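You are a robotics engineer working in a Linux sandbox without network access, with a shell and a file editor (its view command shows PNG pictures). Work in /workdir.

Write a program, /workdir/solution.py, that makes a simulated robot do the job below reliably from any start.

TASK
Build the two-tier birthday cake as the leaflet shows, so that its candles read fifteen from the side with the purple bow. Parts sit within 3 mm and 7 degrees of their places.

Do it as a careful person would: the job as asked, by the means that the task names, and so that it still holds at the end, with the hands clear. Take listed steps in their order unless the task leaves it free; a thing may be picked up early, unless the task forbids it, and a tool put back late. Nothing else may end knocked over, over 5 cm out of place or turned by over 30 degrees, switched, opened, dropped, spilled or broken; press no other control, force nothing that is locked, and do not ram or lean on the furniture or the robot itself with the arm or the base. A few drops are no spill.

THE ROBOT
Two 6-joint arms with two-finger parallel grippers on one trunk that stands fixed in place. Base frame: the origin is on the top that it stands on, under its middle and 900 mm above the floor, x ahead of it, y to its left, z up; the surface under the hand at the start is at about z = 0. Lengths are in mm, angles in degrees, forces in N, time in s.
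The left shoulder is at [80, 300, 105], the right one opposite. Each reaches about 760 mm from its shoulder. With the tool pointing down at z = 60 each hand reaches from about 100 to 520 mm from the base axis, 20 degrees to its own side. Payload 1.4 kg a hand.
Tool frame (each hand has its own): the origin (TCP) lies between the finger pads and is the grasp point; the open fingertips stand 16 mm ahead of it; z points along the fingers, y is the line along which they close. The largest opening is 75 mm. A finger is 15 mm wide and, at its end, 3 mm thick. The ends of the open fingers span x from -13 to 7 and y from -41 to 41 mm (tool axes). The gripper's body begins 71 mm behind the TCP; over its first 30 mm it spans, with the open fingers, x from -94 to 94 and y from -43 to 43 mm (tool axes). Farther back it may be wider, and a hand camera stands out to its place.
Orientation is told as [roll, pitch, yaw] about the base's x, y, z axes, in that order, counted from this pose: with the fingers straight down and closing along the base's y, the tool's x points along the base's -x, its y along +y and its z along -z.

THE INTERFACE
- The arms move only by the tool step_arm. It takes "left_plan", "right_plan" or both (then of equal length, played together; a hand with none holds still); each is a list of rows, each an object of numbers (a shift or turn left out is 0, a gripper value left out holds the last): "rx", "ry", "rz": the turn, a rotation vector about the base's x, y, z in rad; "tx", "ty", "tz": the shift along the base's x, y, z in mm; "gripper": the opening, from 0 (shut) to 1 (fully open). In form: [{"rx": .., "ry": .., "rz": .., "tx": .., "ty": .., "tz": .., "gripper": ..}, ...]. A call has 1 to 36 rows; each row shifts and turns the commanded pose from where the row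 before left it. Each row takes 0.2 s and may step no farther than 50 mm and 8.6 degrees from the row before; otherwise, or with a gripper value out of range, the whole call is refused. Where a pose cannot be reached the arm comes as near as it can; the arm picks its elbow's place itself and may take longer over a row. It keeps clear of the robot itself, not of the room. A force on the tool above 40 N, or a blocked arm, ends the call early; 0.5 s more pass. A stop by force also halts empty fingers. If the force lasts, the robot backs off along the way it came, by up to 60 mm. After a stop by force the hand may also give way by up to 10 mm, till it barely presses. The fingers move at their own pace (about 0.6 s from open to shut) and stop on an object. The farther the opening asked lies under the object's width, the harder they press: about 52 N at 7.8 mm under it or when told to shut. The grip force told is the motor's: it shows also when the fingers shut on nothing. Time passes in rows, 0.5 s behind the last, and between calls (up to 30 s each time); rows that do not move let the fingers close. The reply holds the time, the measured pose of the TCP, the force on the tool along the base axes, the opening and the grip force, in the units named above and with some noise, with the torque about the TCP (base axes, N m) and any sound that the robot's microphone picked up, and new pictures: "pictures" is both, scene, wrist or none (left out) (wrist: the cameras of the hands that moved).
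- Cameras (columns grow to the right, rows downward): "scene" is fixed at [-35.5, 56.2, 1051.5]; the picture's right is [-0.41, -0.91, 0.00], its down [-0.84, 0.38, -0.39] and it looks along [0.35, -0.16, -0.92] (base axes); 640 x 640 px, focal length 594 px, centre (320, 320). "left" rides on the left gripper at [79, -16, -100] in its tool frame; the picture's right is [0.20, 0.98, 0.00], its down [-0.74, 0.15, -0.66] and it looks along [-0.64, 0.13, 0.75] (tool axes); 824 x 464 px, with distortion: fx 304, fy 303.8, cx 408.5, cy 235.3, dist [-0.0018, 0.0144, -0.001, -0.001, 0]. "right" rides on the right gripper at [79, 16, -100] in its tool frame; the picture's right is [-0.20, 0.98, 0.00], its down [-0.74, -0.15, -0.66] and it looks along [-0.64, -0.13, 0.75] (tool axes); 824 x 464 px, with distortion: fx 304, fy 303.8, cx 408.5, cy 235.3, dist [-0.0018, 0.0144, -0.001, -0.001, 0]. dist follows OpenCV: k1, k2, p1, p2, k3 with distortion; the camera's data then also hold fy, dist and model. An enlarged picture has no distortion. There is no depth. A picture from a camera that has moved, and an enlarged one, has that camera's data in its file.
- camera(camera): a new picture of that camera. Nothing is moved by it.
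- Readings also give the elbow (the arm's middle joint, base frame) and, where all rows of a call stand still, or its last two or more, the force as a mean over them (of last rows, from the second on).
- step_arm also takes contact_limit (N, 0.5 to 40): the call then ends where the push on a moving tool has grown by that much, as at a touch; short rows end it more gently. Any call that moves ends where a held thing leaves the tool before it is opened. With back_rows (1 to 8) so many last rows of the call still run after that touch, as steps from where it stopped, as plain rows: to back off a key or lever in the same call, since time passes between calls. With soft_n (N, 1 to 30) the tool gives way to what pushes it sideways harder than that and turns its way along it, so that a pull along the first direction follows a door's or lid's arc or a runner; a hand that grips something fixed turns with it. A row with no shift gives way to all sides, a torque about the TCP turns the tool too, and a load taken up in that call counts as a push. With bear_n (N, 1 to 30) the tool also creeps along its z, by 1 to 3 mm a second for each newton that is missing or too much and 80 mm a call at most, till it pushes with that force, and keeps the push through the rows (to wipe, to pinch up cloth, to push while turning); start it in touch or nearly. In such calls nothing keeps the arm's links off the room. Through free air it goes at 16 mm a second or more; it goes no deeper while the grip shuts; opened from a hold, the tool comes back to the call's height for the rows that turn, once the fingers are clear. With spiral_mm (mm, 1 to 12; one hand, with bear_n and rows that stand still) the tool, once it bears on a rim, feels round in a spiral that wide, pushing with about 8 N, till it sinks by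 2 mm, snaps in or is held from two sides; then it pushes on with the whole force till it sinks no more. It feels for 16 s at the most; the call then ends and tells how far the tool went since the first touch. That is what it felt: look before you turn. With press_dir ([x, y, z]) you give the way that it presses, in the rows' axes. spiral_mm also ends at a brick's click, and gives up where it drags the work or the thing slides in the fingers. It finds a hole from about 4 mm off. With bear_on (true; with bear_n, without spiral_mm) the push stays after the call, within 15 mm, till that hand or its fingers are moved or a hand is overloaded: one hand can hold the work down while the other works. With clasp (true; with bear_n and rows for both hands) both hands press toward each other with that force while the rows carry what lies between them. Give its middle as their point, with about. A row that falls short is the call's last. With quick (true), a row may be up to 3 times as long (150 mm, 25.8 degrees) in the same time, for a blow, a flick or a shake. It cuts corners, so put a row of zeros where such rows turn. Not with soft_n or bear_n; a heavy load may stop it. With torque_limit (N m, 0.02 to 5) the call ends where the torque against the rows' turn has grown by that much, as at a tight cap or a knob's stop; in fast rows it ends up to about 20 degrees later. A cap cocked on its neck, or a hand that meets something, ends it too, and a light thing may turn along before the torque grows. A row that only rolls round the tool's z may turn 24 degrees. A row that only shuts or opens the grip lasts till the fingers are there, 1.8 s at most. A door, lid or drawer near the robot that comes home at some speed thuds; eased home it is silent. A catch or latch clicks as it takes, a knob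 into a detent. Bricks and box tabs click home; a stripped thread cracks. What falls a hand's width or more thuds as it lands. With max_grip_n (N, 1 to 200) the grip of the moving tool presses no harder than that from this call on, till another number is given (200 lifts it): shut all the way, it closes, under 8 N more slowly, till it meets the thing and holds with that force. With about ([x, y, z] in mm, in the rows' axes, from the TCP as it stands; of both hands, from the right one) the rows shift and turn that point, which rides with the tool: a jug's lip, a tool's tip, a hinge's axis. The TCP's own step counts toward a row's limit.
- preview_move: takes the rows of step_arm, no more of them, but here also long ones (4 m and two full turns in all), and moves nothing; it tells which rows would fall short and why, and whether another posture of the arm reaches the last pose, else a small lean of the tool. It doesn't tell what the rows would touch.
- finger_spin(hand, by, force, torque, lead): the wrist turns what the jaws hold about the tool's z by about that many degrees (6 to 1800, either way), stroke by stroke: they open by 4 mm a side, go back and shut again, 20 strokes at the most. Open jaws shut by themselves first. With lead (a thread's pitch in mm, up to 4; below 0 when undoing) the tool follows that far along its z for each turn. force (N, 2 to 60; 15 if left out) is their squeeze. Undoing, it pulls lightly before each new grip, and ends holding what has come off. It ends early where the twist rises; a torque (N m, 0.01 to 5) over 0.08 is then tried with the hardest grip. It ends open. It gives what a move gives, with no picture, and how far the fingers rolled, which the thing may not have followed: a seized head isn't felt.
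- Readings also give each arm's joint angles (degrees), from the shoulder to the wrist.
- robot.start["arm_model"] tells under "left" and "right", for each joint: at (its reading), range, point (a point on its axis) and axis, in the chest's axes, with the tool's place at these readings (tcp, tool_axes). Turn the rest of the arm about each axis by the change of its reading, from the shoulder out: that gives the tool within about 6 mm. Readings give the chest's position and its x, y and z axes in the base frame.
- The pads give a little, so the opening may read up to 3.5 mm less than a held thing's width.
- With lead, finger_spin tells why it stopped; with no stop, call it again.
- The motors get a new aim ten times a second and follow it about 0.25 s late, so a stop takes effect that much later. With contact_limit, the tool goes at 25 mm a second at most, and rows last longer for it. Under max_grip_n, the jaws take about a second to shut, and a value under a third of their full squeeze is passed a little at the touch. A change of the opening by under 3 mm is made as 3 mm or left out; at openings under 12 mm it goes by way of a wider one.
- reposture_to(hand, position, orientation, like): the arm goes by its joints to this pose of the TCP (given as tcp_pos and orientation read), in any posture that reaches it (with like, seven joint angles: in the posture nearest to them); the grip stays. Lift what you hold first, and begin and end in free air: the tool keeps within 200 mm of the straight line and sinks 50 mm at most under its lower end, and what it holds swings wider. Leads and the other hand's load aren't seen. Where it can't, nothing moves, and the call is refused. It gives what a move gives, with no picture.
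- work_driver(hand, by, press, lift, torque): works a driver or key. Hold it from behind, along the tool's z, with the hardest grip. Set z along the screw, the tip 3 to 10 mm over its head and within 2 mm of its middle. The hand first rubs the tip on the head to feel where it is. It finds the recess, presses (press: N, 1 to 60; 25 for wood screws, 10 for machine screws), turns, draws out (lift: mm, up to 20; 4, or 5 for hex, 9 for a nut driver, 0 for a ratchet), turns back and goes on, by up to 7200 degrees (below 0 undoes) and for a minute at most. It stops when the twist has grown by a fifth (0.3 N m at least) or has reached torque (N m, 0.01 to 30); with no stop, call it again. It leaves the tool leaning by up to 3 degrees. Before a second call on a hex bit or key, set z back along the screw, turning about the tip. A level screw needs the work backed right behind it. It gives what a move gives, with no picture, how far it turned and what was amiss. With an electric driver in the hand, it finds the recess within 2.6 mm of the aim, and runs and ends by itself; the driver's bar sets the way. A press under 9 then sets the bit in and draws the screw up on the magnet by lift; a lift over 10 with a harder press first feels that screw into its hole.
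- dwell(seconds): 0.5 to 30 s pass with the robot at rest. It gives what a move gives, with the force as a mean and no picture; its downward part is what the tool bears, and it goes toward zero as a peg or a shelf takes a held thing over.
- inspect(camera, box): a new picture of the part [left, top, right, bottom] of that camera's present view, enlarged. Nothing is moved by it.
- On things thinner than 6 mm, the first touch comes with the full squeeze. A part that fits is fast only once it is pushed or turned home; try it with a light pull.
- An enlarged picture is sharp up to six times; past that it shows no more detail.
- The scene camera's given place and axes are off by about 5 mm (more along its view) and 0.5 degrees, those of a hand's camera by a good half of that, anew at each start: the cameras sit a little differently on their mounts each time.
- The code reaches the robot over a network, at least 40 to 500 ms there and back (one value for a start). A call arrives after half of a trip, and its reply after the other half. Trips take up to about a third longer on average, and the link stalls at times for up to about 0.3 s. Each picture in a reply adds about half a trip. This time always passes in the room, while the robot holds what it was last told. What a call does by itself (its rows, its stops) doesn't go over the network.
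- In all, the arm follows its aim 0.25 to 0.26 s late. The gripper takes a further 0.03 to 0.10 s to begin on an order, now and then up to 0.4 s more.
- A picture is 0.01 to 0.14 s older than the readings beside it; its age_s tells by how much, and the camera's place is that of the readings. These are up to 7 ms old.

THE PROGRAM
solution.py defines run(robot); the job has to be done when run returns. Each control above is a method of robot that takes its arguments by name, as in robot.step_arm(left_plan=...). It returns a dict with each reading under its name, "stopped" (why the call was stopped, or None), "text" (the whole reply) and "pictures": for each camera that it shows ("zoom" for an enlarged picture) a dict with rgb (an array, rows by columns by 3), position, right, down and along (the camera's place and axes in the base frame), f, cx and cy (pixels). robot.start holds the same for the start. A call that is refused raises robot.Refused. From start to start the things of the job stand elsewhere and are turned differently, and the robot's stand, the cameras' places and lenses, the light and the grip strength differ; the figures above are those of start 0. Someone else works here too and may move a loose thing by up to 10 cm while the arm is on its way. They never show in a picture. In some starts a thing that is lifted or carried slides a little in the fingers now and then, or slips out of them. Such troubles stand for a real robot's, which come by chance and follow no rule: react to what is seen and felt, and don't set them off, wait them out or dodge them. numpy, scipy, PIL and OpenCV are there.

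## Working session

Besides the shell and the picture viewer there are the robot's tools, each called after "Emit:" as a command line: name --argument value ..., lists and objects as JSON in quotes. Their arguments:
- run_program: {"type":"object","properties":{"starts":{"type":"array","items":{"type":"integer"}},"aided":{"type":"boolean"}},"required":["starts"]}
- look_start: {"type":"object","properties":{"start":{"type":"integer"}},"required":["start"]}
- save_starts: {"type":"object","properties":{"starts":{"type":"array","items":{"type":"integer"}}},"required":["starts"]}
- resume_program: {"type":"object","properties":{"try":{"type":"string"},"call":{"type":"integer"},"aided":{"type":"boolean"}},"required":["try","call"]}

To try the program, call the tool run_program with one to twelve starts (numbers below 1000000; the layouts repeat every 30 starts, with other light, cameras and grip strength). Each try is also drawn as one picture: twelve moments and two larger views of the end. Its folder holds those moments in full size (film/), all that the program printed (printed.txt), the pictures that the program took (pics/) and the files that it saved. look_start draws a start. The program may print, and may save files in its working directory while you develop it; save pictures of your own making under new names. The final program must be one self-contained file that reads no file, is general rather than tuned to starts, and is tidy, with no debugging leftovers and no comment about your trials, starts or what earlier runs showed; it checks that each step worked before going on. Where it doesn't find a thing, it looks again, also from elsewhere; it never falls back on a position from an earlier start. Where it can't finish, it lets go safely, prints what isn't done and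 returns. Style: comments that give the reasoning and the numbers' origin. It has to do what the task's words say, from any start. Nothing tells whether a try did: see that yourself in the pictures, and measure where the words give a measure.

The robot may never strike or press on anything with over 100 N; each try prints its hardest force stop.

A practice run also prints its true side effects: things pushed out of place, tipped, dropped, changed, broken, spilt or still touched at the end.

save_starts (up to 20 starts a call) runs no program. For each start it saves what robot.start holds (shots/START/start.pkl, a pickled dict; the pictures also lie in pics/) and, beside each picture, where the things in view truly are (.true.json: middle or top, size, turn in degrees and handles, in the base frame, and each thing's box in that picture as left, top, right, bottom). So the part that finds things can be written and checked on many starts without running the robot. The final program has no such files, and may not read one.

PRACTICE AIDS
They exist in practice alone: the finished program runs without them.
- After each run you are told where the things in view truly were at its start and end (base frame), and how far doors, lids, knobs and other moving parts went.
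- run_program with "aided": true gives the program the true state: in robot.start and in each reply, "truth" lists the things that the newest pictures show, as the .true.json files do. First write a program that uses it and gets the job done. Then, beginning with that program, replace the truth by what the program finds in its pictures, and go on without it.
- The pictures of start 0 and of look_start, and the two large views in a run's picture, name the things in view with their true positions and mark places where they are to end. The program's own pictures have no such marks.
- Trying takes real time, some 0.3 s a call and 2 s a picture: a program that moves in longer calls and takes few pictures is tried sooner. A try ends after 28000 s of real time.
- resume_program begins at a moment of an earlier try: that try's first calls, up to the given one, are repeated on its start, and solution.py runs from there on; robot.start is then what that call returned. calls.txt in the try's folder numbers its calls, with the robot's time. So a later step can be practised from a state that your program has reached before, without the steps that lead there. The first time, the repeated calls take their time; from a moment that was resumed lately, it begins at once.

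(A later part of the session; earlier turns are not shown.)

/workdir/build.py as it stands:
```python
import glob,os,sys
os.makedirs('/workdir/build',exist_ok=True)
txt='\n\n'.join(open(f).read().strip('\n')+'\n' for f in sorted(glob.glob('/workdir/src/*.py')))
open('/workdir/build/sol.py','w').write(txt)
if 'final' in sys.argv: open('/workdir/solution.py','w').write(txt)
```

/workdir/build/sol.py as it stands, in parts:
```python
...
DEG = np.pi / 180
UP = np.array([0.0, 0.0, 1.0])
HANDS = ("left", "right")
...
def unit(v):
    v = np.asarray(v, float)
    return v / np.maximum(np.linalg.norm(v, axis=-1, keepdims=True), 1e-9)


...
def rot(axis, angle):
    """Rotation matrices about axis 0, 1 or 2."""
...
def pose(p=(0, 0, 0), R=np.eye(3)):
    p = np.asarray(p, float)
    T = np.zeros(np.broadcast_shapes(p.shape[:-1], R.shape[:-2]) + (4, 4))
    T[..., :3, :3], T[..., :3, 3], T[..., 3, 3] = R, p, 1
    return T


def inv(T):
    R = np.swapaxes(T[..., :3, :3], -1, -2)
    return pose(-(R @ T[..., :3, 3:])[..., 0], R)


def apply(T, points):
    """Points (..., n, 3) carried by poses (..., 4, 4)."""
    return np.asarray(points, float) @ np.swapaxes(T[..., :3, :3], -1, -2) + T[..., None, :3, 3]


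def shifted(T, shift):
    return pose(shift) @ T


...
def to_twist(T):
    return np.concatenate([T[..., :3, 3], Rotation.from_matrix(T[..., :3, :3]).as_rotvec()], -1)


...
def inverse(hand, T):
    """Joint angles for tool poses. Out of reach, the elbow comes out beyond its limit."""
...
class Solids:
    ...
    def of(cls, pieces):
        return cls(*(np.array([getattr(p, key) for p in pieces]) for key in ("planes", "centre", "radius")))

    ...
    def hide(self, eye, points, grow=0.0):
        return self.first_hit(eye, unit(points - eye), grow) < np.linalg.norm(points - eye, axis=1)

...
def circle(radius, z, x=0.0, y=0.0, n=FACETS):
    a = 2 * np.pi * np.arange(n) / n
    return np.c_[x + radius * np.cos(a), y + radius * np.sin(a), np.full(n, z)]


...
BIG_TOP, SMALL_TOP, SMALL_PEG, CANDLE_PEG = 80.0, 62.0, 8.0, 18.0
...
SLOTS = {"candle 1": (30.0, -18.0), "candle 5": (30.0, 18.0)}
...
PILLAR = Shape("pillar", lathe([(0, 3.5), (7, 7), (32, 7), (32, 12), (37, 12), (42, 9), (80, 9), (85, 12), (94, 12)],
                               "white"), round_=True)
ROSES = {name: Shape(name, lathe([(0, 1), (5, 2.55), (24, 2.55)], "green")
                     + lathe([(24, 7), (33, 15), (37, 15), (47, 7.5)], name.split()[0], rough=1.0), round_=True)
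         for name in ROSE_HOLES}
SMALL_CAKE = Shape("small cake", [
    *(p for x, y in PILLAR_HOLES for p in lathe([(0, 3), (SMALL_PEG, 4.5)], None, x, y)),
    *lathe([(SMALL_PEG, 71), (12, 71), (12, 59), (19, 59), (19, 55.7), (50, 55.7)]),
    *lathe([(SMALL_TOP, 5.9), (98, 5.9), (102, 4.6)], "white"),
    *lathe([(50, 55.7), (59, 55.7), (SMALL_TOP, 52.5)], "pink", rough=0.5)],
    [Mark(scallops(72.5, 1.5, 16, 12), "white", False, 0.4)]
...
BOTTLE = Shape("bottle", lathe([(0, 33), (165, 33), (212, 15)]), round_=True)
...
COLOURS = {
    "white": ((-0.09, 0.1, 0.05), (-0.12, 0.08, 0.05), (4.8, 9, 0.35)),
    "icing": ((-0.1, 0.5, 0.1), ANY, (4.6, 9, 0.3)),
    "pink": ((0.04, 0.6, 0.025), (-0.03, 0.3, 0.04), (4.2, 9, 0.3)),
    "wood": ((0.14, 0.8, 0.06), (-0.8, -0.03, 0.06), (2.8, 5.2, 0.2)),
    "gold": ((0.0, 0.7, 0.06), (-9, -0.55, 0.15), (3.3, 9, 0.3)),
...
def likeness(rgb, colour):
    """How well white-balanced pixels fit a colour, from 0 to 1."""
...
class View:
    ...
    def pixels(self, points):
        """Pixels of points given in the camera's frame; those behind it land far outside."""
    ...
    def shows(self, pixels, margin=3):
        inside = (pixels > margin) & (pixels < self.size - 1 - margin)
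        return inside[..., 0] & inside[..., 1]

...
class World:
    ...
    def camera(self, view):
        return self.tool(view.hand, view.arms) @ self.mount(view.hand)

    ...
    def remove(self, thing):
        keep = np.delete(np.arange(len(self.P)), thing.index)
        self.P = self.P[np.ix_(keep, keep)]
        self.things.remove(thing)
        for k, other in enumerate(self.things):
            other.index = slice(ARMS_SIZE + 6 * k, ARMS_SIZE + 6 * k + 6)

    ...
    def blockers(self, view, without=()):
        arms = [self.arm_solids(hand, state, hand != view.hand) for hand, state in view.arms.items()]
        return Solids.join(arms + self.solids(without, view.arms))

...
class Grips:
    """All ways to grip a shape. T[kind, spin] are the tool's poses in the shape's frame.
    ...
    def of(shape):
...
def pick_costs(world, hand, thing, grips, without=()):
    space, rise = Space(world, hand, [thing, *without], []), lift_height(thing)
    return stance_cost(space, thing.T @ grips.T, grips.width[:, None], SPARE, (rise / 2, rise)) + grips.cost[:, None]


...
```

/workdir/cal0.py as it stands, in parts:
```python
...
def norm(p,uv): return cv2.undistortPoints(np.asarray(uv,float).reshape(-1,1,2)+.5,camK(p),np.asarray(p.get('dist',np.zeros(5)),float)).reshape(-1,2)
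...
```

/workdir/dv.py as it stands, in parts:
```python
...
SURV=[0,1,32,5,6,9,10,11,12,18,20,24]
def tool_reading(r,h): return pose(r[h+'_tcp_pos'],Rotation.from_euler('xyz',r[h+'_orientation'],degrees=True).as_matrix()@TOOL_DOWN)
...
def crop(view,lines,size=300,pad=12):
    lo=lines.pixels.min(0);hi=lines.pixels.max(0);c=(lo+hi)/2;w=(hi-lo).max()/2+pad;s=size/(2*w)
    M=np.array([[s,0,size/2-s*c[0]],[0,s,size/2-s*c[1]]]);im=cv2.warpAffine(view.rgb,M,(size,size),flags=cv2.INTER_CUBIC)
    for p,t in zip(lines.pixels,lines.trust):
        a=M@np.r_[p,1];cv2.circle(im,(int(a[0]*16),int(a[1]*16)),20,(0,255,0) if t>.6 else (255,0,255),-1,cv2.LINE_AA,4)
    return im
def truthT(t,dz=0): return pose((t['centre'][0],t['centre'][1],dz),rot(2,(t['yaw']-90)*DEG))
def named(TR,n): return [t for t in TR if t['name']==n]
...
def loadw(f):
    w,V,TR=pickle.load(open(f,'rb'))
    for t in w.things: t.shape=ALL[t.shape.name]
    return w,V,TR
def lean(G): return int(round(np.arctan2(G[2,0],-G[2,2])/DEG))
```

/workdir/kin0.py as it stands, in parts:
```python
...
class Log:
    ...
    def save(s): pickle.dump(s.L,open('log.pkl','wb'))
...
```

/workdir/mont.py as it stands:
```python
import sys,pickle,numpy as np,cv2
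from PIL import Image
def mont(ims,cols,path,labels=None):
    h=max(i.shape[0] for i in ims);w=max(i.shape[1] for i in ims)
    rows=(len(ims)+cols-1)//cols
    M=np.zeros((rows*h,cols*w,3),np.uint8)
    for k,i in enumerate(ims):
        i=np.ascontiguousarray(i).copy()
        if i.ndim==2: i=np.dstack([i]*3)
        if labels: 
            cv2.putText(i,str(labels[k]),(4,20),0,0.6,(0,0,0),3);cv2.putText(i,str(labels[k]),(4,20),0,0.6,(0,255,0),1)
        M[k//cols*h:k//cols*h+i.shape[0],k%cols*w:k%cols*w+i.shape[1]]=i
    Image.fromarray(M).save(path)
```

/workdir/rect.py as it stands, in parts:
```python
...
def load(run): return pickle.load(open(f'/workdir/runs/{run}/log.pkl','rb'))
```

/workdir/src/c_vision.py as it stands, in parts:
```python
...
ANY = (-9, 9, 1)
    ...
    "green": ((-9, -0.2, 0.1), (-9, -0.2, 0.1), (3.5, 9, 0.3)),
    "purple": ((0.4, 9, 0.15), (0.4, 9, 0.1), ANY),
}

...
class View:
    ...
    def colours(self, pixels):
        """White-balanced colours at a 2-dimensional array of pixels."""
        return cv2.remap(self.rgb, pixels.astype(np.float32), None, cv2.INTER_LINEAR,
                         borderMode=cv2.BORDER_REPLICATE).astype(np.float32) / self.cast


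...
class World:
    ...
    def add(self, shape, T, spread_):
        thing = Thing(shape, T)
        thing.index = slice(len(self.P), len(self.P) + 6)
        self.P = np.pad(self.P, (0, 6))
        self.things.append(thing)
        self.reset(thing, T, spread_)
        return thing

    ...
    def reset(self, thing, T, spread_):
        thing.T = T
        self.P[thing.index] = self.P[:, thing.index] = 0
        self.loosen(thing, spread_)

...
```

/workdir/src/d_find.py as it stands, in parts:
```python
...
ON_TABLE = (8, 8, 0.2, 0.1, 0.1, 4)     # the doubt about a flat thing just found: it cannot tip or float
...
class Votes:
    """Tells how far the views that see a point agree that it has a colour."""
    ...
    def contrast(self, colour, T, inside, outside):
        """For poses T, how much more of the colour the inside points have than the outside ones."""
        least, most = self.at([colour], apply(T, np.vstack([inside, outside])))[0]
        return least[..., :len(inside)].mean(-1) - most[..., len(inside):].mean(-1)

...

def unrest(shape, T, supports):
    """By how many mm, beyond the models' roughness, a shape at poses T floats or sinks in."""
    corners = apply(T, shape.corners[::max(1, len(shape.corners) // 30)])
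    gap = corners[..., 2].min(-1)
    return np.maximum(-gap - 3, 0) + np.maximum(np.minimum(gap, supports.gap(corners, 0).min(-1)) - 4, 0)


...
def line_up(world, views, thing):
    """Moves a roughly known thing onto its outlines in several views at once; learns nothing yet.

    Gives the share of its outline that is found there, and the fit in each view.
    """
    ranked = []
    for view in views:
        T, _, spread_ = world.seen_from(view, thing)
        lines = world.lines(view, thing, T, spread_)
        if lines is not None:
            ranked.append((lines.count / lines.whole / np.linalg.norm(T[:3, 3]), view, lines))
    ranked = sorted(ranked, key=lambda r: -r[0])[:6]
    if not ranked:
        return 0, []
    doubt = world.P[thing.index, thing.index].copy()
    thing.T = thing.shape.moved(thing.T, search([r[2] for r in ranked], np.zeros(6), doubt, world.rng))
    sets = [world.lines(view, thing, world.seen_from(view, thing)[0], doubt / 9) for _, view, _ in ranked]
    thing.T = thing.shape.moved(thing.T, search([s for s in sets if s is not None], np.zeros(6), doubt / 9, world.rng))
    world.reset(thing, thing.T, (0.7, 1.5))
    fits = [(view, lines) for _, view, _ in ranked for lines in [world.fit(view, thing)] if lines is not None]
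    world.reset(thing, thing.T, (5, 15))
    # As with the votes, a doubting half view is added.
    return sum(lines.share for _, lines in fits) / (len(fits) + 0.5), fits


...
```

```bash
cd /workdir && cat > exp/t17.py <<'E'
import sys;sys.path.insert(0,'/workdir')
from dv import *
ims=[];lab=[]
for s in SURV:
    w,V,TR=loadw(f'tmp/p{s}.pkl')
    for t in list(w.things):
        if t.shape is PILLAR: w.remove(t)
    for t in w.things:
        if t.shape not in ROSES.values() or not 40<np.arccos(t.T[2,2])/DEG<100: continue
        g=Grips.of(t.shape);c=np.minimum(*[pick_costs(w,h,t,g) for h in HANDS]).min(1)
        ln=np.array([lean(x) for x in g.T[:,0]]);good=(g.width>20)&(ln>=-75)&(ln<=45)
        if c[good].min()<3.5: continue
        B=inv(w.things[1].T)@t.T;h=(t.T@pose((0,0,35)))[:3,3]
        print(len(ims),s,t.shape.name[:3],'head',h.round(),'in board',(B@pose((0,0,35)))[:3,3].round(),'axis',t.T[:3,2].round(2),'head',c[g.width>20].min().round(1),'stem',c[g.width<20].min().round(1),'err',round(t.err))
        R=[]
        for v in V:
            C=w.camera(v);u=v.pixels(apply(inv(C),h[None]))
            if v.shows(u,25).all() and not w.blockers(v,[t]).hide(C[:3,3],h[None]+[0,0,5])[0]: R.append((np.linalg.norm(C[:3,3]-h)/unit(C[:3,3]-h)[2]**2,v,u,np.linalg.norm(C[:3,3]-h)))
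        R.sort(key=lambda r:r[0]);_,v,u,dd=R[0]
        class L: pass
        L.pixels=u;L.trust=[1];lab.append(len(ims));ims.append(crop(v,L,170,70*304/dd))
mont(ims,8,'tmp/a.png',lab)
E
rm -f tmp/a.png; python3 exp/t17.py
```

```text
0 0 yel head [483.  57.  17.] in board [-64. 149.  17.] axis [-0.86 -0.08  0.5 ] head inf stem inf err 1
1 1 red head [669. 284.  18.] in board [-251.   73.   18.] axis [ 0.07 -0.79  0.6 ] head 2.6 stem inf err 2
2 1 yel head [444. 267.  26.] in board [-26.  89.  26.] axis [-0.51 -0.58  0.64] head inf stem inf err 18
3 32 red head [401. 385.  22.] in board [ 17. -29.  22.] axis [-0.64 -0.69  0.34] head 4.9 stem inf err 16
4 5 red head [316. 285.  22.] in board [ 103. -130.   22.] axis [ 0.04 -0.99  0.15] head 3.0 stem 1.6 err 5
5 6 red head [343. -44.  17.] in board [ 77. 199.  17.] axis [ 0.52 -0.7   0.49] head 3.6 stem inf err 0
6 6 red head [606.  59.  15.] in board [-187.   97.   15.] axis [-0.89 -0.09  0.44] head inf stem inf err 2
7 9 yel head [399. 400.  27.] in board [ 21. -94.  27.] axis [-0.71  0.51  0.48] head 4.0 stem inf err 0
8 10 red head [571. 294.  17.] in board [-153. -139.   17.] axis [ 0.05 -0.91  0.42] head 2.6 stem inf err 4
9 11 yel head [606. 171.  18.] in board [-199.   30.   18.] axis [ 0.34 -0.82  0.45] head 0.8 stem inf err 2
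10 18 red head [431. 278.  25.] in board [-12. -22.  25.] axis [0.43 0.9  0.08] head 2.4 stem 1.9 err 2
11 18 yel head [438. 173.  27.] in board [-20.  83.  27.] axis [ 0.43 -0.69  0.59] head 3.9 stem inf err 1
12 20 yel head [444.  40.  27.] in board [-24. 116.  27.] axis [ 0.89 -0.46 -0.03] head 3.9 stem 1.6 err 2
```

View /workdir/tmp/a.png

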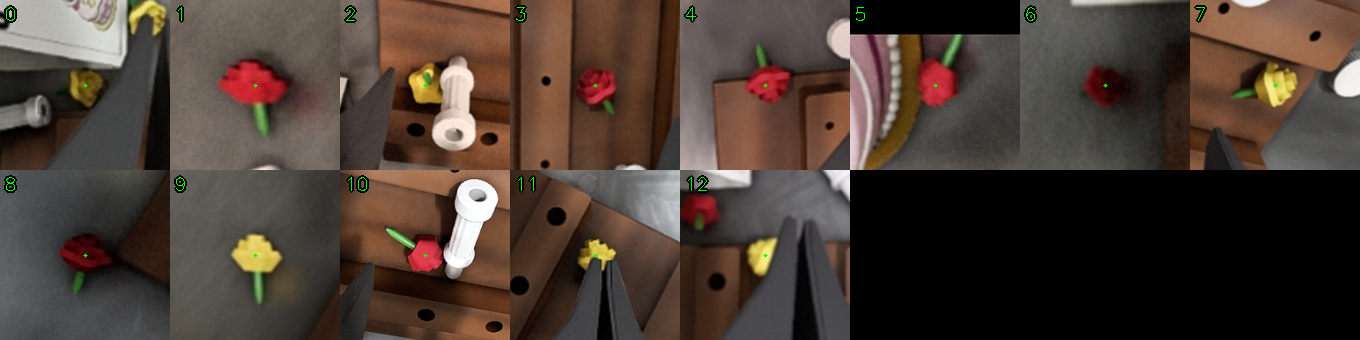

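```bash
cd /workdir && cat > exp/t18.py <<'E'
import sys;sys.path.insert(0,'/workdir')
from dv import *
for run in ['007_start0','007_start1','007_start5','007_start9','007_start20','009_start14']:
    L=pickle.load(open(f'runs/{run}/log.pkl','rb'));aim={h:tool_reading(L[0][2],h) for h in HANDS};E={h:[] for h in HANDS}
    for n,k,r in L[1:]:
        for h in HANDS:
            if h+'_plan' in k:
                q0=inverse(h,aim[h])
                for row in k[h+'_plan']:
                    aim[h]=pose(aim[h][:3,3]+[row.get(a,0) for a in ('tx','ty','tz')],Rotation.from_rotvec([row.get(a,0) for a in ('rx','ry','rz')]).as_matrix()@aim[h][:3,:3])
                c=inverse(h,aim[h]);E[h].append(np.r_[c-inverse(h,tool_reading(r,h)),c-q0]/DEG)
    for h in HANDS:
        e=np.array(E[h])
        if len(e)<5: continue
        up=[e[e[:,6+j]>2,j] for j in range(6)];dn=[e[e[:,6+j]<-2,j] for j in range(6)]
        print(run,h,'centre',np.array([(np.mean(u)+np.mean(d))/2 for u,d in zip(up,dn)]),'half',np.array([(np.mean(u)-np.mean(d))/2 for u,d in zip(up,dn)]),'sd',np.array([np.r_[u-u.mean(),d-d.mean()].std() for u,d in zip(up,dn)]))
print(L[5][2]['text'])
E
python3 exp/t18.py 2>/dev/null; ls exp
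```

```text
007_start0 left centre [ 0.06  0.06 -0.15 -0.15 -0.07 -0.06] half [0.41 0.43 0.64 1.19 0.94 0.54] sd [0.34 0.3  0.42 0.25 0.41 0.3 ]
007_start0 right centre [ 0.31  0.39 -0.27 -0.13 -0.37 -0.45] half [0.15 0.46 0.87 0.8  0.63 0.95] sd [0.93 0.31 0.37 0.37 0.95 0.38]
007_start1 left centre [ 0.36  0.04  0.17 -0.37 -0.43 -0.65] half [0.28 0.58 0.49 0.62 1.04 1.07] sd [0.32 0.58 0.68 1.1  0.77 1.06]
007_start1 right centre [ 0.23  0.06  0.01 -0.02 -0.33 -0.17] half [0.05 0.49 0.99 0.94 0.71 1.03] sd [1.04 0.24 0.42 0.55 1.12 0.56]
007_start5 left centre [ 0.02 -0.07  0.44 -0.42  0.13  0.05] half [0.48 0.23 0.44 0.87 0.95 0.54] sd [0.57 0.33 0.45 0.46 0.28 0.5 ]
007_start5 right centre [ 0.61  0.34 -0.11 -0.28 -0.83 -0.83] half [-0.05  0.34  0.66  0.87  0.14  1.18] sd [2.51 0.31 0.73 0.5  2.23 1.14]
007_start9 left centre [-0.08  0.23 -0.19  0.02  0.09  0.12] half [0.22 0.52 0.93 0.84 1.06 0.58] sd [0.24 0.31 0.36 0.37 0.27 0.28]
007_start9 right centre [ 0.25  0.14 -0.15 -0.02 -0.31 -0.3 ] half [0.31 0.48 0.78 0.83 0.77 0.91] sd [0.47 0.23 0.29 0.47 0.38 0.3 ]
007_start20 left centre [ 0.08  0.1   0.05 -0.19  0.08 -0.05] half [0.44 0.47 0.81 1.01 0.81 0.48] sd [0.24 0.34 0.28 0.17 0.33 0.53]
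007_start20 right centre [-0.01  0.33 -0.21 -0.05  0.02 -0.13] half [0.42 0.47 0.83 0.66 0.99 0.64] sd [0.52 0.15 0.33 0.29 0.51 0.47]
009_start14 right centre [  nan  0.39 -0.11   nan  0.05  0.06] half [ nan 0.53 0.9   nan 1.01 0.91] sd [0.   0.11 0.29 0.16 0.   0.1 ]
time: 7.7
left_tcp_pos: [394.4, 293.5, 121.7]
left_orientation: [-0.6, 0.7, 0.1]
left_force: [-0.2, -0.2, -0.2]
left_torque: [0.02, 0.04, 0.0]
left_gripper_width: 75.0
left_finger_force: 0.1
left_joint angles: [0.7, 24.6, 0.0, 75.5, 80.7, 89.4, 0.7]
left_elbow: [189.9, 298.0, 344.9]
right_tcp_pos: [302.2, -120.7, 213.4]
right_orientation: [-9.5, -24.7, 60.4]
right_force: [-0.4, -0.6, -0.8]
right_torque: [-0.01, 0.07, 0.0]
right_gripper_width: 75.0
right_finger_force: 0.1
right_joint angles: [39.4, -6.1, 0.0, 91.5, 68.2, 90.4, -19.0]
right_elbow: [54.0, -305.0, 368.1]
right joints allow a turn about the tool's z of: [140.0, -100.0]
chest position: [0.3, -0.0, 105.0]
chest axes: [[1.0, 0.0, 0.0], [0.0, 1.0, 0.0], [0.0, 0.0, 1.0]]
head pan, tilt: [-10.0, 55.6]
ba.py
m1.py
t1.py
t10.py
t11.py
t12.py
t13.py
t14.py
t15.py
t16.py
t17.py
t18.py
t2.py
t3.py
t4.py
t5.py
t6.py
t7.py
t8.py
t9.py
```

```bash
cd /workdir && cat > exp/t19.py <<'E'
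import sys;sys.path.insert(0,'/workdir')
from dv import *
L=pickle.load(open(f'runs/009_start14/log.pkl','rb'));h='right';aim=tool_reading(L[0][2],h);q1=None
for i,(n,k,r) in enumerate(L[1:]):
    if h+'_plan' in k:
        for row in k[h+'_plan']:
            aim=pose(aim[:3,3]+[row.get(a,0) for a in ('tx','ty','tz')],Rotation.from_rotvec([row.get(a,0) for a in ('rx','ry','rz')]).as_matrix()@aim[:3,:3])
        c=inverse(h,aim)/DEG;q=inverse(h,tool_reading(r,h))/DEG
        if q1 is None: q1=c
        if i<75: print(i,len(k[h+'_plan']),(c-q1).round(1),(q-q1).round(2),r[h+'_force'])
print(len(L))
E
python3 exp/t19.py | cut -c1-130
```

```text
0 8 [0. 0. 0. 0. 0. 0.] [ 0.33  0.14  0.98  0.77  0.55 -0.58] [-0.6, 1.1, -2.2]
1 12 [40.  5. 17. -7. -0. 20.] [39.75  3.94 16.56 -5.85  0.47 19.16] [0.8, 0.0, 2.6]
2 1 [39.7  4.7 16.7 -7.3 -0.3 19.7] [39.7   3.92 16.57 -6.4   0.37 19.12] [0.0, -0.6, 1.4]
3 1 [39.4  4.4 16.4 -7.6 -0.6 19.4] [39.49  3.93 16.59 -6.59  0.17 19.02] [-0.6, -0.7, -1.2]
4 1 [39.1  4.1 16.1 -7.9 -0.9 19.1] [39.45  4.   16.43 -6.78 -0.39 18.95] [-0.4, -0.6, -0.8]
5 1 [38.8  3.8 15.8 -8.2 -1.2 18.8] [39.11  3.96 16.51 -7.02 -0.62 18.98] [-0.8, -0.1, -2.0]
6 1 [38.5  3.5 15.5 -8.5 -1.5 18.5] [38.96  3.91 16.52 -7.39 -0.93 18.88] [-0.5, 0.1, -1.6]
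7 1 [38.2  3.2 15.2 -8.8 -1.8 18.2] [38.83  3.9  16.26 -7.77 -1.32 18.84] [-0.9, -1.4, -3.2]
8 1 [37.9  2.9 14.9 -9.1 -2.1 17.9] [38.36  3.9  15.8  -8.15 -1.47 18.5 ] [-0.2, 0.7, -1.7]
9 1 [37.6  2.6 14.6 -9.4 -2.4 17.6] [38.03  3.71 15.79 -8.43 -1.58 18.09] [0.1, -0.6, -2.2]
10 1 [37.3  2.3 14.3 -9.7 -2.7 17.3] [37.87  3.47 15.36 -8.62 -2.15 17.77] [0.0, 0.1, -1.9]
11 1 [ 37.   2.  14. -10.  -3.  17.] [37.56  2.76 15.4  -9.27 -2.37 17.57] [-0.4, 0.8, -2.5]
12 1 [ 36.7   1.7  13.7 -10.3  -3.3  16.7] [37.06  2.57 15.19 -9.45 -2.65 17.41] [1.2, 0.6, -2.3]
13 1 [ 36.4   1.4  13.4 -10.6  -3.6  16.4] [36.56  2.05 14.78 -9.72 -2.85 17.29] [-0.5, 0.9, -1.5]
14 1 [ 36.7   1.7  13.7 -10.3  -3.3  16.7] [36.61  1.82 14.85 -9.86 -2.94 17.12] [-0.5, 0.1, -1.4]
15 1 [ 37.   2.  14. -10.  -3.  17.] [36.93  1.9  14.7  -9.7  -2.98 17.12] [-1.3, -1.2, -2.9]
16 1 [37.3  2.3 14.3 -9.7 -2.7 17.3] [36.94  1.89 14.71 -9.7  -2.93 17.19] [-0.9, -1.5, -2.3]
17 1 [37.6  2.6 14.6 -9.4 -2.4 17.6] [37.32  1.86 14.79 -9.75 -2.87 17.3 ] [-0.7, -1.8, -2.2]
18 1 [37.9  2.9 14.9 -9.1 -2.1 17.9] [37.35  2.27 14.65 -9.62 -2.59 17.32] [-0.7, 0.0, -0.7]
19 1 [38.2  3.2 15.2 -8.8 -1.8 18.2] [37.7   2.25 14.72 -9.66 -2.31 17.61] [0.1, -0.3, 1.5]
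20 1 [38.5  3.5 15.5 -8.5 -1.5 18.5] [38.08  2.8  14.71 -9.39 -1.97 17.84] [0.0, -1.7, 1.4]
21 1 [38.8  3.8 15.8 -8.2 -1.2 18.8] [38.43  2.85 15.37 -9.37 -1.97 17.84] [0.3, -0.3, 1.6]
22 1 [39.1  4.1 16.1 -7.9 -0.9 19.1] [38.63  3.57 15.41 -8.83 -1.61 18.31] [0.1, -0.9, 1.1]
23 1 [39.4  4.4 16.4 -7.6 -0.6 19.4] [38.94  3.67 15.68 -8.65 -1.3  18.73] [0.7, -0.2, 2.4]
24 1 [39.7  4.7 16.7 -7.3 -0.3 19.7] [39.17  3.61 16.11 -8.49 -0.82 19.04] [0.3, 0.9, 0.7]
25 1 [40.  5. 17. -7. -0. 20.] [39.73  4.05 16.3  -7.93 -0.73 19.17] [0.5, -0.4, 1.4]
26 1 [40.3  5.3 17.3 -6.7  0.3 20.3] [39.95  4.11 17.04 -7.73 -0.51 19.39] [0.2, -1.0, 2.2]
27 1 [40.6  5.6 17.6 -6.4  0.6 20.6] [40.13  4.35 17.2  -7.5  -0.02 19.84] [-0.1, -1.2, 2.2]
28 1 [40.7  5.7 17.7 -6.3  0.7 20.7] [40.29  4.48 17.46 -7.36  0.02 19.97] [0.6, -1.4, 1.4]
29 1 [40.8  5.8 17.8 -6.2  0.8 20.8] [40.46  5.19 17.38 -6.98  0.11 19.95] [0.2, -1.0, -0.5]
30 1 [40.8  5.8 17.8 -6.2  0.8 20.8] [40.58  5.19 17.4  -6.78  0.17 20.05] [-0.2, -2.0, -0.2]
31 1 [40.9  5.9 17.9 -6.1  0.9 20.9] [40.66  5.17 17.41 -6.79  0.44 20.15] [-0.5, -0.2, 0.5]
32 1 [41.  6. 18. -6.  1. 21.] [40.66  5.23 17.34 -6.66  0.55 20.26] [-0.5, -1.4, 0.4]
33 1 [41.1  6.1 18.1 -5.9  1.1 21.1] [40.67  5.2  17.39 -6.68  0.54 20.25] [0.4, -1.3, 0.3]
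34 1 [41.1  6.1 18.1 -5.9  1.1 21.1] [40.67  5.2  17.39 -6.68  0.54 20.25] [-0.9, -0.4, 0.8]
35 1 [41.1  6.1 18.1 -5.9  1.1 21.1] [40.69  5.19 17.42 -6.7   0.57 20.32] [0.0, -1.0, 0.9]
36 11 [41.1  6.1 18.1 -5.9  1.1 21.1] [40.69  5.21 17.48 -6.69  0.54 20.33] [-0.1, -0.2, 0.3]
37 1 [39.1  4.1 16.1 -7.9 -0.9 19.1] [39.17  5.21 17.09 -6.84  0.05 19.92] [-0.5, 0.3, -3.1]
38 1 [39.1  4.1 16.1 -7.9 -0.9 19.1] [39.05  5.21 16.69 -6.78 -0.03 19.9 ] [-0.8, 0.4, -2.3]
39 1 [38.1  3.1 15.1 -8.9 -1.9 18.1] [38.02  3.65 16.3  -7.6  -0.91 19.18] [-0.7, 0.6, -2.7]
40 1 [38.1  3.1 15.1 -8.9 -1.9 18.1] [38.05  3.48 16.3  -7.86 -1.08 18.91] [-0.6, 0.6, -1.9]
41 1 [37.1  2.1 14.1 -9.9 -2.9 17.1] [37.34  3.12 15.01 -8.53 -1.96 17.87] [-0.6, -0.3, -1.4]
42 1 [37.1  2.1 14.1 -9.9 -2.9 17.1] [37.2   2.92 15.08 -8.91 -2.44 17.58] [0.8, 0.7, -1.0]
43 1 [39.1  4.1 16.1 -7.9 -0.9 19.1] [38.8   3.3  14.92 -8.65 -1.98 17.99] [-0.2, -0.4, 1.5]
44 1 [39.1  4.1 16.1 -7.9 -0.9 19.1] [38.92  3.44 15.05 -8.67 -1.71 18.26] [0.3, -0.4, 1.4]
45 1 [40.1  5.1 17.1 -6.9  0.1 20.1] [39.56  4.23 16.54 -8.1  -0.57 19.26] [0.9, -0.3, 1.5]
46 1 [40.1  5.1 17.1 -6.9  0.1 20.1] [39.62  4.17 16.69 -8.07 -0.44 19.41] [0.9, -0.4, 1.6]
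47 1 [41.1  6.1 18.1 -5.9  1.1 21.1] [40.56  5.41 17.29 -7.14  0.46 20.21] [-0.6, 0.3, 2.0]
48 1 [41.1  6.1 18.1 -5.9  1.1 21.1] [40.57  5.56 17.24 -6.85  0.75 20.52] [0.0, -0.5, 1.7]
49 24 [41.  6. 18. -6.  1. 21.] [41.09  6.28 18.19 -6.22  0.99 20.91] [-0.9, -0.5, -1.3]
50 2 [41.1  6.1 18.1 -5.9  1.1 21.1] [41.22  6.28 18.19 -6.22  0.98 20.88] [-0.1, 0.8, 0.1]
51 24 [41.  6. 18. -6.  1. 21.] [41.16  6.31 18.59 -6.12  0.97 20.91] [0.3, 0.7, -0.9]
52 2 [41.1  6.1 18.1 -5.9  1.1 21.1] [41.16  6.31 18.59 -6.12  0.97 20.91] [0.2, 0.8, 0.1]
54
```

```bash
cd /workdir && cat > exp/t7.py <<'E'
import sys;sys.path.insert(0,'/workdir')
from dv import *
ims=[]
for s in (0,5,18,20):
    w,V,TR=loadw(f'tmp/p{s}.pkl');T=w.things[0].T
    a=np.arange(-135,225,.5)*DEG;z=np.arange(80,0,-.87);N=np.stack(np.broadcast_arrays(np.cos(a),np.sin(a),0*z[:,None]),-1);X=apply(T,N*103+z[:,None,None]*UP);N=N@T[:3,:3].T
    best=np.zeros(X.shape[:2]);im=np.zeros(X.shape,np.uint8)
    for v in V:
        C=w.camera(v);u=v.pixels(apply(inv(C),X));d=C[:3,3]-X;q=(unit(d)*N).sum(-1)*v.shows(u)*~w.blockers(v,[w.things[0]]).hide(C[:3,3],X.reshape(-1,3)).reshape(best.shape)
        m=q>best;im[m]=(cv2.remap(v.rgb,u.astype(np.float32),None,1)/v.cast).clip(0,255)[m];best[m]=q[m]
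    ims.append(np.hstack([im,np.dstack([likeness(im.astype(np.float32),'purple')*255]*3).astype(np.uint8)]))
    print(s,best[70,[90,270,450,630]],im[70,270],im[50,270],im[50,450],im[65,450])
mont(ims,1,'tmp/a.png')
ims=[]
for s in (0,5,18,20,12,24,9,10):
    w,V,TR=loadw(f'tmp/p{s}.pkl');c=np.array([678,w.things[1].T[1,3]+49,106]);R=[]
    for v in V:
        C=w.camera(v);u=v.pixels(apply(inv(C),c+np.array([[0,0,-106],[0,0,106],[0,0,0]])))
        if v.shows(u).all() and not w.blockers(v).hide(C[:3,3],c[None])[0]: R.append((np.linalg.norm(C[:3,3]-c),v,u))
    R.sort(key=lambda r:r[0]);_,v,u=R[0]
    class L: pass
    L.pixels=u;L.trust=[1]*3;ims.append(crop(v,L,180,15))
A=np.array(Image.open('tmp/a.png'));Image.fromarray(np.vstack([A,np.hstack(ims)])).save('tmp/a.png')
E
rm -f tmp/a.png; python3 exp/t7.py
```

```text
0 [0.57 0.36 0.02 0.06] [153 142 139] [154  73 124] [146 140 129] [131 124 111]
5 [0.   0.62 0.42 0.25] [120  92 101] [113  46  89] [115  39  78] [190 148 159]
18 [0.   0.55 0.4  0.15] [52 10 34] [99 69 76] [88 49 66] [121  96 100]
20 [0.33 0.04 0.62 0.37] [40 15 21] [32  8 16] [98 33 69] [178 138 151]
```

View /workdir/tmp/a.png

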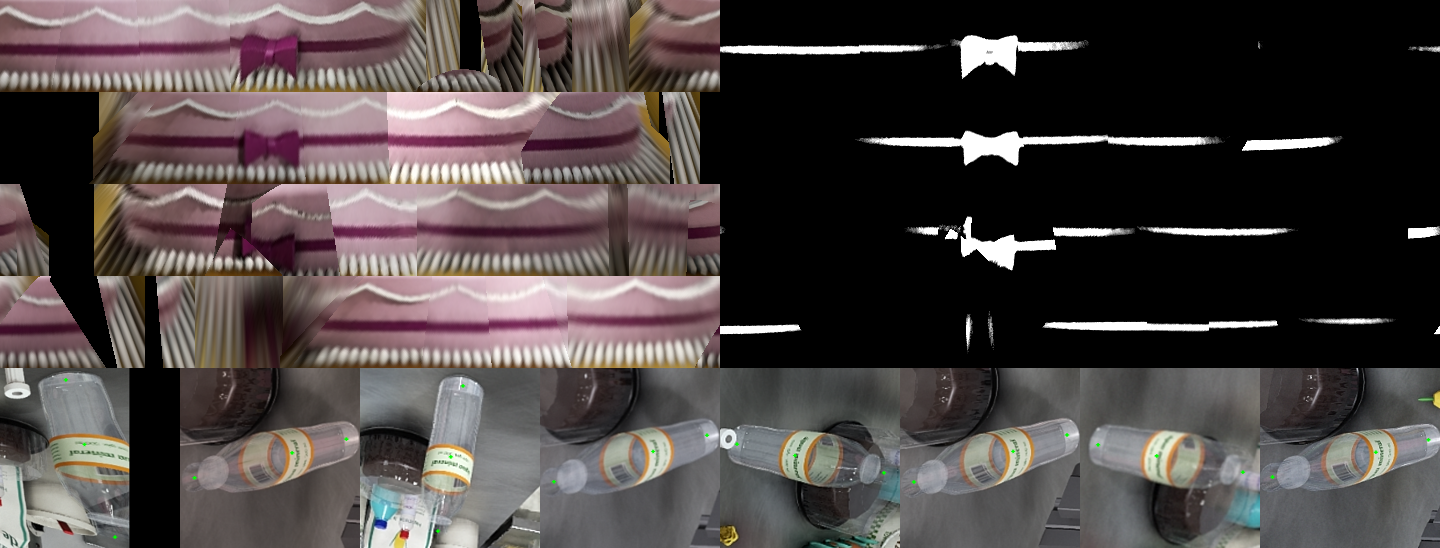

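```bash
cd /workdir && python3 - <<'E'
s=open('src/c_vision.py').read()
s=s.replace('''    "purple": ((0.4, 9, 0.15), (0.4, 9, 0.1), ANY),
''','''    "purple": ((0.35, 9, 0.15), (0.3, 9, 0.1), ANY),
    "label": ((-0.06, 0.9, 0.05), (-9, -0.11, 0.05), (4.6, 9, 0.3)),
''')
open('src/c_vision.py','w').write(s)
s=open('src/d_find.py').read()
s=s.replace('''def unrest(''','''# Points on the four corners of the bow's loops, above and below the ribbon that runs all round.
BOW = np.array([(107 * np.cos(a * DEG), 107 * np.sin(a * DEG), z) for a in (-12, -9, 9, 12) for z in (28, 31, 45, 47)])


def bow_shares(world, views, cake):
    """For each quarter turn of the large cake, how purple the bow's place is and how well it is seen."""
    points = apply(cake.T @ pose(R=rot(2, np.arange(4) * np.pi / 2)), BOW)
    outward, purple, seen = unit((points - cake.T[:3, 3]) * (1, 1, 0)), np.zeros(4), np.zeros(4)
    for view in views:
        camera = world.camera(view)
        pixels = view.pixels(apply(inv(camera), points))
        free = ~world.blockers(view).hide(camera[:3, 3], points.reshape(-1, 3), 3).reshape(4, -1)
        weight = view.shows(pixels) * free * np.clip(2 * (unit(camera[:3, 3] - points) * outward).sum(-1), 0, 1)
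        purple += (weight * likeness(view.colours(pixels), "purple")).mean(1)
        seen += weight.mean(1)
    return purple / (seen + 0.05), seen


def find_upright(votes, colour, inside, outside, low, high):
    """The place on the table or a board at which a round, upright thing's colour stands out most."""
    best, steps = np.zeros(3), [np.arange(a, b + 1, 12) for a, b in zip(low, high)]
    for _ in range(2):
        tries = best + np.stack(np.meshgrid(*steps), -1).reshape(-1, 3)
        merit = votes.contrast(colour, pose(tries), inside, outside)
        best, steps = tries[merit.argmax()], [np.arange(-12, 13, 2)] * 2 + [np.arange(-6, 7, 3) * (high[2] > low[2])]
    return pose(best), merit.max()


def find_bottle(world, views):
    """The open bottle is clear: only its label, 90 to 135 mm up, shows where it stands."""
    T, merit = find_upright(Votes(world, views), "label", np.vstack([circle(24, z, n=8) for z in (100, 125)]),
                            np.vstack([circle(44, z, n=8) for z in (100, 125)]), (400, -100, 0), (760, 640, 0))
    return world.add(BOTTLE, T, ON_TABLE) if merit > 0.25 else None


def find_small_cake(world, views, low, high):
    """Finds the small cake by its pink top, and its turn by the two dark slots in that."""
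    votes = Votes(world, views)
    T, merit = find_upright(votes, "pink", circle(47, SMALL_TOP - 3, n=12), circle(64, SMALL_TOP + 1, n=12), low, high)
    if merit < 0.25:
        return None
    slots = np.array([(x, y + k, SMALL_TOP) for x, y in SLOTS.values() for k in (-3, 0, 3)])
    near = np.stack(np.meshgrid([-3, 0, 3], [-3, 0, 3], [-3, 0, 3]), -1).reshape(-1, 1, 3)
    tries = (shifted(T, near) @ pose(R=rot(2, np.arange(0, 360, 4) * DEG))).reshape(-1, 4, 4)
    beside = np.vstack([slots + (k, 0, 0) for k in (-8, 8)])
    cake = world.add(SMALL_CAKE, tries[votes.contrast("icing", tries, beside, slots).argmax()], (3, 3, 3, 1, 1, 4))
    if line_up(world, views, cake)[0] > 0.5:
        return cake
    world.remove(cake)
    return None


def unrest(''')
s=s.replace('''    world.reset(thing, thing.T, (5, 15))
''','''    world.P[thing.index, thing.index] = doubt
''')
open('src/d_find.py','w').write(s)
E
cat > exp/t20.py <<'E'
import sys;sys.path.insert(0,'/workdir')
from dv import *
for s in SURV:
    w,V,TR=loadw(f'tmp/w{s}.pkl');t0=time.process_time()
    sh,seen=bow_shares(w,V,w.things[0]);c=find_small_cake(w,V,(100,-620,0),(520,200,24));b=find_bottle(w,V)
    print(s,sh,seen.round(1),None if c is None else (to_twist(inv(w.G@truthT(named(TR,'small pink cake')[0],22))@c.T)*[1,1,1,57,57,57]).round(1),None if b is None else (b.T[:2,3]-[678,w.things[1].T[1,3]+49]).round(),round(time.process_time()-t0,1))
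E
python3 exp/t20.py
```

```text
0 [0.62 0.   0.   0.26] [1.4 0.1 0.3 3.3] [ 0.1 -0.4  1.3 -0.   0.2  1.3] None 1.9
1 [0.45 0.17 0.   0.03] [1.3 1.8 0.1 1.8] [0.1 0.7 1.6 0.  0.1 0.2] [ 0. -1.] 2.0
32 [0.59 0.19 0.   0.09] [1.2 1.9 0.1 2.8] [ 1.3 -0.2 -0.1  0.2 -0.1 -0.4] [ 2. -5.] 1.7
5 [0.9  0.29 0.36 0.  ] [4.3 1.5 0.4 0. ] [-0.  -1.9  0.9  0.6  0.7 -0.1] None 2.0
6 [0.53 0.21 0.   0.14] [1.2 0.5 0.1 4.4] [-0.1  0.1  1.1  1.3  0.8  0.5] [6. 6.] 1.6
9 [0.57 0.01 0.   0.07] [1.3 1.3 0.2 2.7] [-0.   0.5  2.   0.1  0.3 -0. ] [ 6. -5.] 1.6
10 [0.7  0.13 0.   0.25] [1.5 0.4 0.  4.3] [-0.  -0.8  0.9  0.9  0.6  0.3] [4. 4.] 1.6
11 [0.68 0.   0.   0.15] [1.8 0.  0.1 3.8] [ 1.2  0.9  2.   0.7  0.5 -0.4] None 1.6
12 [0.52 0.   0.   0.36] [1.3 0.3 0.3 2.9] [ 0.4 -0.3  2.4  0.2  0.4  0. ] [ 6. -2.] 1.8
18 [0.75 0.13 0.   0.  ] [2.8 1.7 0.8 0.1] [ 0.6  0.3  2.3  0.4  0.5 -0.2] None 1.7
20 [0.   0.2  0.01 0.  ] [0.1 4.  1.1 0.1] [-0.1  0.2  0.9  0.9  0.5  0.7] [8. 2.] 1.9
24 [0.59 0.28 0.   0.21] [1.1 0.7 0.2 3.6] [-1.5 -0.6 -0.6  1.2  0.6  0.1] [6. 3.] 2.0
```

```bash
cd /workdir && python3 - <<'E'
s=open('src/d_find.py').read()
s=s.replace("BOW = np.array([(107 * np.cos(a * DEG), 107 * np.sin(a * DEG), z) for a in (-12, -9, 9, 12) for z in (28, 31, 45, 47)])","BOW = np.array([(101.5 * np.cos(a * DEG), 101.5 * np.sin(a * DEG), z) for z in (23, 44.5) for a in (-12, -9, 9, 12)])")
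s=s.replace("free = ~world.blockers(view).hide(","free = ~world.blockers(view, [cake]).hide(")
s=s.replace('''        purple += (weight * likeness(view.colours(pixels), "purple")).mean(1)
''','''        purple += (weight * likeness(view.colours(pixels), "purple")).reshape(4, 2, -1).mean(2).min(1)
''')
s=s.replace("np.clip(2 * (unit(camera[:3, 3] - points) * outward).sum(-1), 0, 1)","np.clip(3 * (unit(camera[:3, 3] - points) * outward).sum(-1) - 0.3, 0, 1)")
open('src/d_find.py','w').write(s)
E
cat > exp/t20.py <<'E'
import sys;sys.path.insert(0,'/workdir')
from dv import *
for s in SURV:
    w,V,TR=loadw(f'tmp/w{s}.pkl');t0=time.process_time()
    sh,seen=bow_shares(w,V,w.things[0]);vo=Votes(w,V);o=[]
    for lab in (COLOURS['label'],((-0.06, 0.9, 0.05), (-9, -0.08, 0.04), (4.4, 9, 0.3)),((0.2, 0.9, 0.1), (-9, -0.3, 0.1), (4.2, 9, 0.3))):
        COLOURS['l2']=lab
        T,m=find_upright(vo,"l2", np.vstack([circle(22, z, n=8) for z in (100, 120)]),np.vstack([circle(46, z, n=8) for z in (100, 120)]), (400, -100, 0), (760, 640, 0))
        o+=[(T[:2,3]-[678,w.things[1].T[1,3]+49]).round(),round(float(m),2)]
    print(s,sh,seen.round(1),*o)
E
python3 exp/t20.py
```

```text
0 [0.72 0.   0.   0.  ] [1.2 0.  0.1 3.3] [0. 4.] 0.23 [0. 4.] 0.28 [10.  2.] 0.08
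1 [0.59 0.   0.   0.  ] [1.  1.9 0.  1.7] [ 0. -3.] 0.26 [ 6. -7.] 0.32 [-242.  -61.] 0.11
32 [0.07 0.   0.   0.  ] [0.9 1.9 0.  2.7] [-4.  5.] 0.24 [-4.  5.] 0.29 [  94. -239.] 0.14
5 [0.54 0.   0.   0.  ] [4.4 1.5 0.4 0.1] [10.  2.] 0.24 [2. 0.] 0.29 [12. -2.] 0.09
6 [0.67 0.   0.   0.  ] [1.  0.5 0.  4.5] [10.  2.] 0.23 [6. 2.] 0.29 [-232.  -62.] 0.1
9 [0.7 0.  0.  0. ] [1.  1.1 0.1 2.6] [-2.  3.] 0.24 [-2.  3.] 0.31 [-228. -119.] 0.07
10 [0.74 0.   0.   0.  ] [1.4 0.4 0.  4.3] [-2.  6.] 0.26 [-2.  6.] 0.35 [12. -2.] 0.11
11 [0.48 0.   0.   0.  ] [1.6 0.  0.  3.8] [0. 4.] 0.25 [0. 4.] 0.3 [-240.  -14.] 0.11
12 [0.75 0.   0.   0.  ] [1.1 0.  0.2 2.8] [0. 6.] 0.28 [-4.  0.] 0.34 [-236.   28.] 0.08
18 [0.83 0.   0.   0.  ] [2.6 1.5 0.5 0. ] [10. -3.] 0.21 [ 8. -5.] 0.27 [  92. -253.] 0.12
20 [0. 0. 0. 0.] [0. 4. 1. 0.] [-2.  8.] 0.25 [-2.  8.] 0.32 [  90. -228.] 0.13
24 [0.38 0.   0.   0.  ] [1.  0.7 0.  3.5] [4. 3.] 0.24 [6. 3.] 0.3 [-238. -103.] 0.09
```

```bash
cd /workdir && python3 - <<'E'
s=open('src/d_find.py').read()
s=s.replace("np.vstack([circle(24, z, n=8) for z in (100, 125)])","np.vstack([circle(22, z, n=8) for z in (100, 120)])").replace("np.vstack([circle(44, z, n=8) for z in (100, 125)])","np.vstack([circle(46, z, n=8) for z in (100, 120)])").replace("ON_TABLE) if merit > 0.25 else None","ON_TABLE) if merit > 0.17 else None")
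open('src/d_find.py','w').write(s)
s=open('src/c_vision.py').read()
s=s.replace("(-9, -0.11, 0.05), (4.6, 9, 0.3))","(-9, -0.08, 0.04), (4.4, 9, 0.3))")
open('src/c_vision.py','w').write(s)
E
cat > exp/t20.py <<'E'
import sys;sys.path.insert(0,'/workdir')
from dv import *
for s in SURV:
    w,V,TR=loadw(f'tmp/w{s}.pkl');o=[]
    for zs in ((23,23),(27,27),(42,42),(44.5,44.5)):
        sol.BOW=np.array([(101.5 * np.cos(a * DEG), 101.5 * np.sin(a * DEG), z) for z in zs for a in (-12, -9, 9, 12)])
        o.append(bow_shares(w,V,w.things[0])[0])
    print(s,*o)
E
python3 exp/t20.py
```

```text
0 [0.81 0.   0.   0.  ] [0.84 0.   0.   0.  ] [0.87 0.   0.   0.  ] [0.78 0.   0.   0.  ]
1 [0.8 0.  0.  0. ] [0.81 0.   0.   0.  ] [0.75 0.   0.   0.  ] [0.57 0.   0.   0.  ]
32 [0.87 0.   0.   0.  ] [0.87 0.   0.   0.  ] [0.81 0.   0.   0.  ] [0.07 0.   0.   0.  ]
5 [0.98 0.   0.   0.  ] [0.99 0.   0.   0.  ] [0.97 0.   0.   0.  ] [0.51 0.   0.   0.  ]
6 [0.86 0.   0.   0.  ] [0.91 0.   0.   0.  ] [0.73 0.   0.   0.  ] [0.7 0.  0.  0. ]
9 [0.83 0.   0.   0.  ] [0.83 0.   0.   0.  ] [0.81 0.   0.   0.  ] [0.7 0.  0.  0. ]
10 [0.87 0.   0.   0.  ] [0.95 0.   0.   0.  ] [0.94 0.   0.   0.  ] [0.74 0.   0.   0.  ]
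11 [0.89 0.   0.   0.  ] [0.93 0.   0.   0.  ] [0.88 0.   0.   0.  ] [0.47 0.   0.   0.  ]
12 [0.82 0.   0.   0.  ] [0.82 0.   0.   0.  ] [0.89 0.   0.   0.  ] [0.8 0.  0.  0. ]
18 [0.97 0.   0.   0.  ] [0.98 0.   0.   0.  ] [0.98 0.   0.   0.  ] [0.91 0.   0.   0.  ]
20 [0. 0. 0. 0.] [0. 0. 0. 0.] [0. 0. 0. 0.] [0. 0. 0. 0.]
24 [0.92 0.   0.   0.  ] [0.91 0.   0.   0.  ] [0.71 0.   0.   0.  ] [0.37 0.   0.   0.  ]
```

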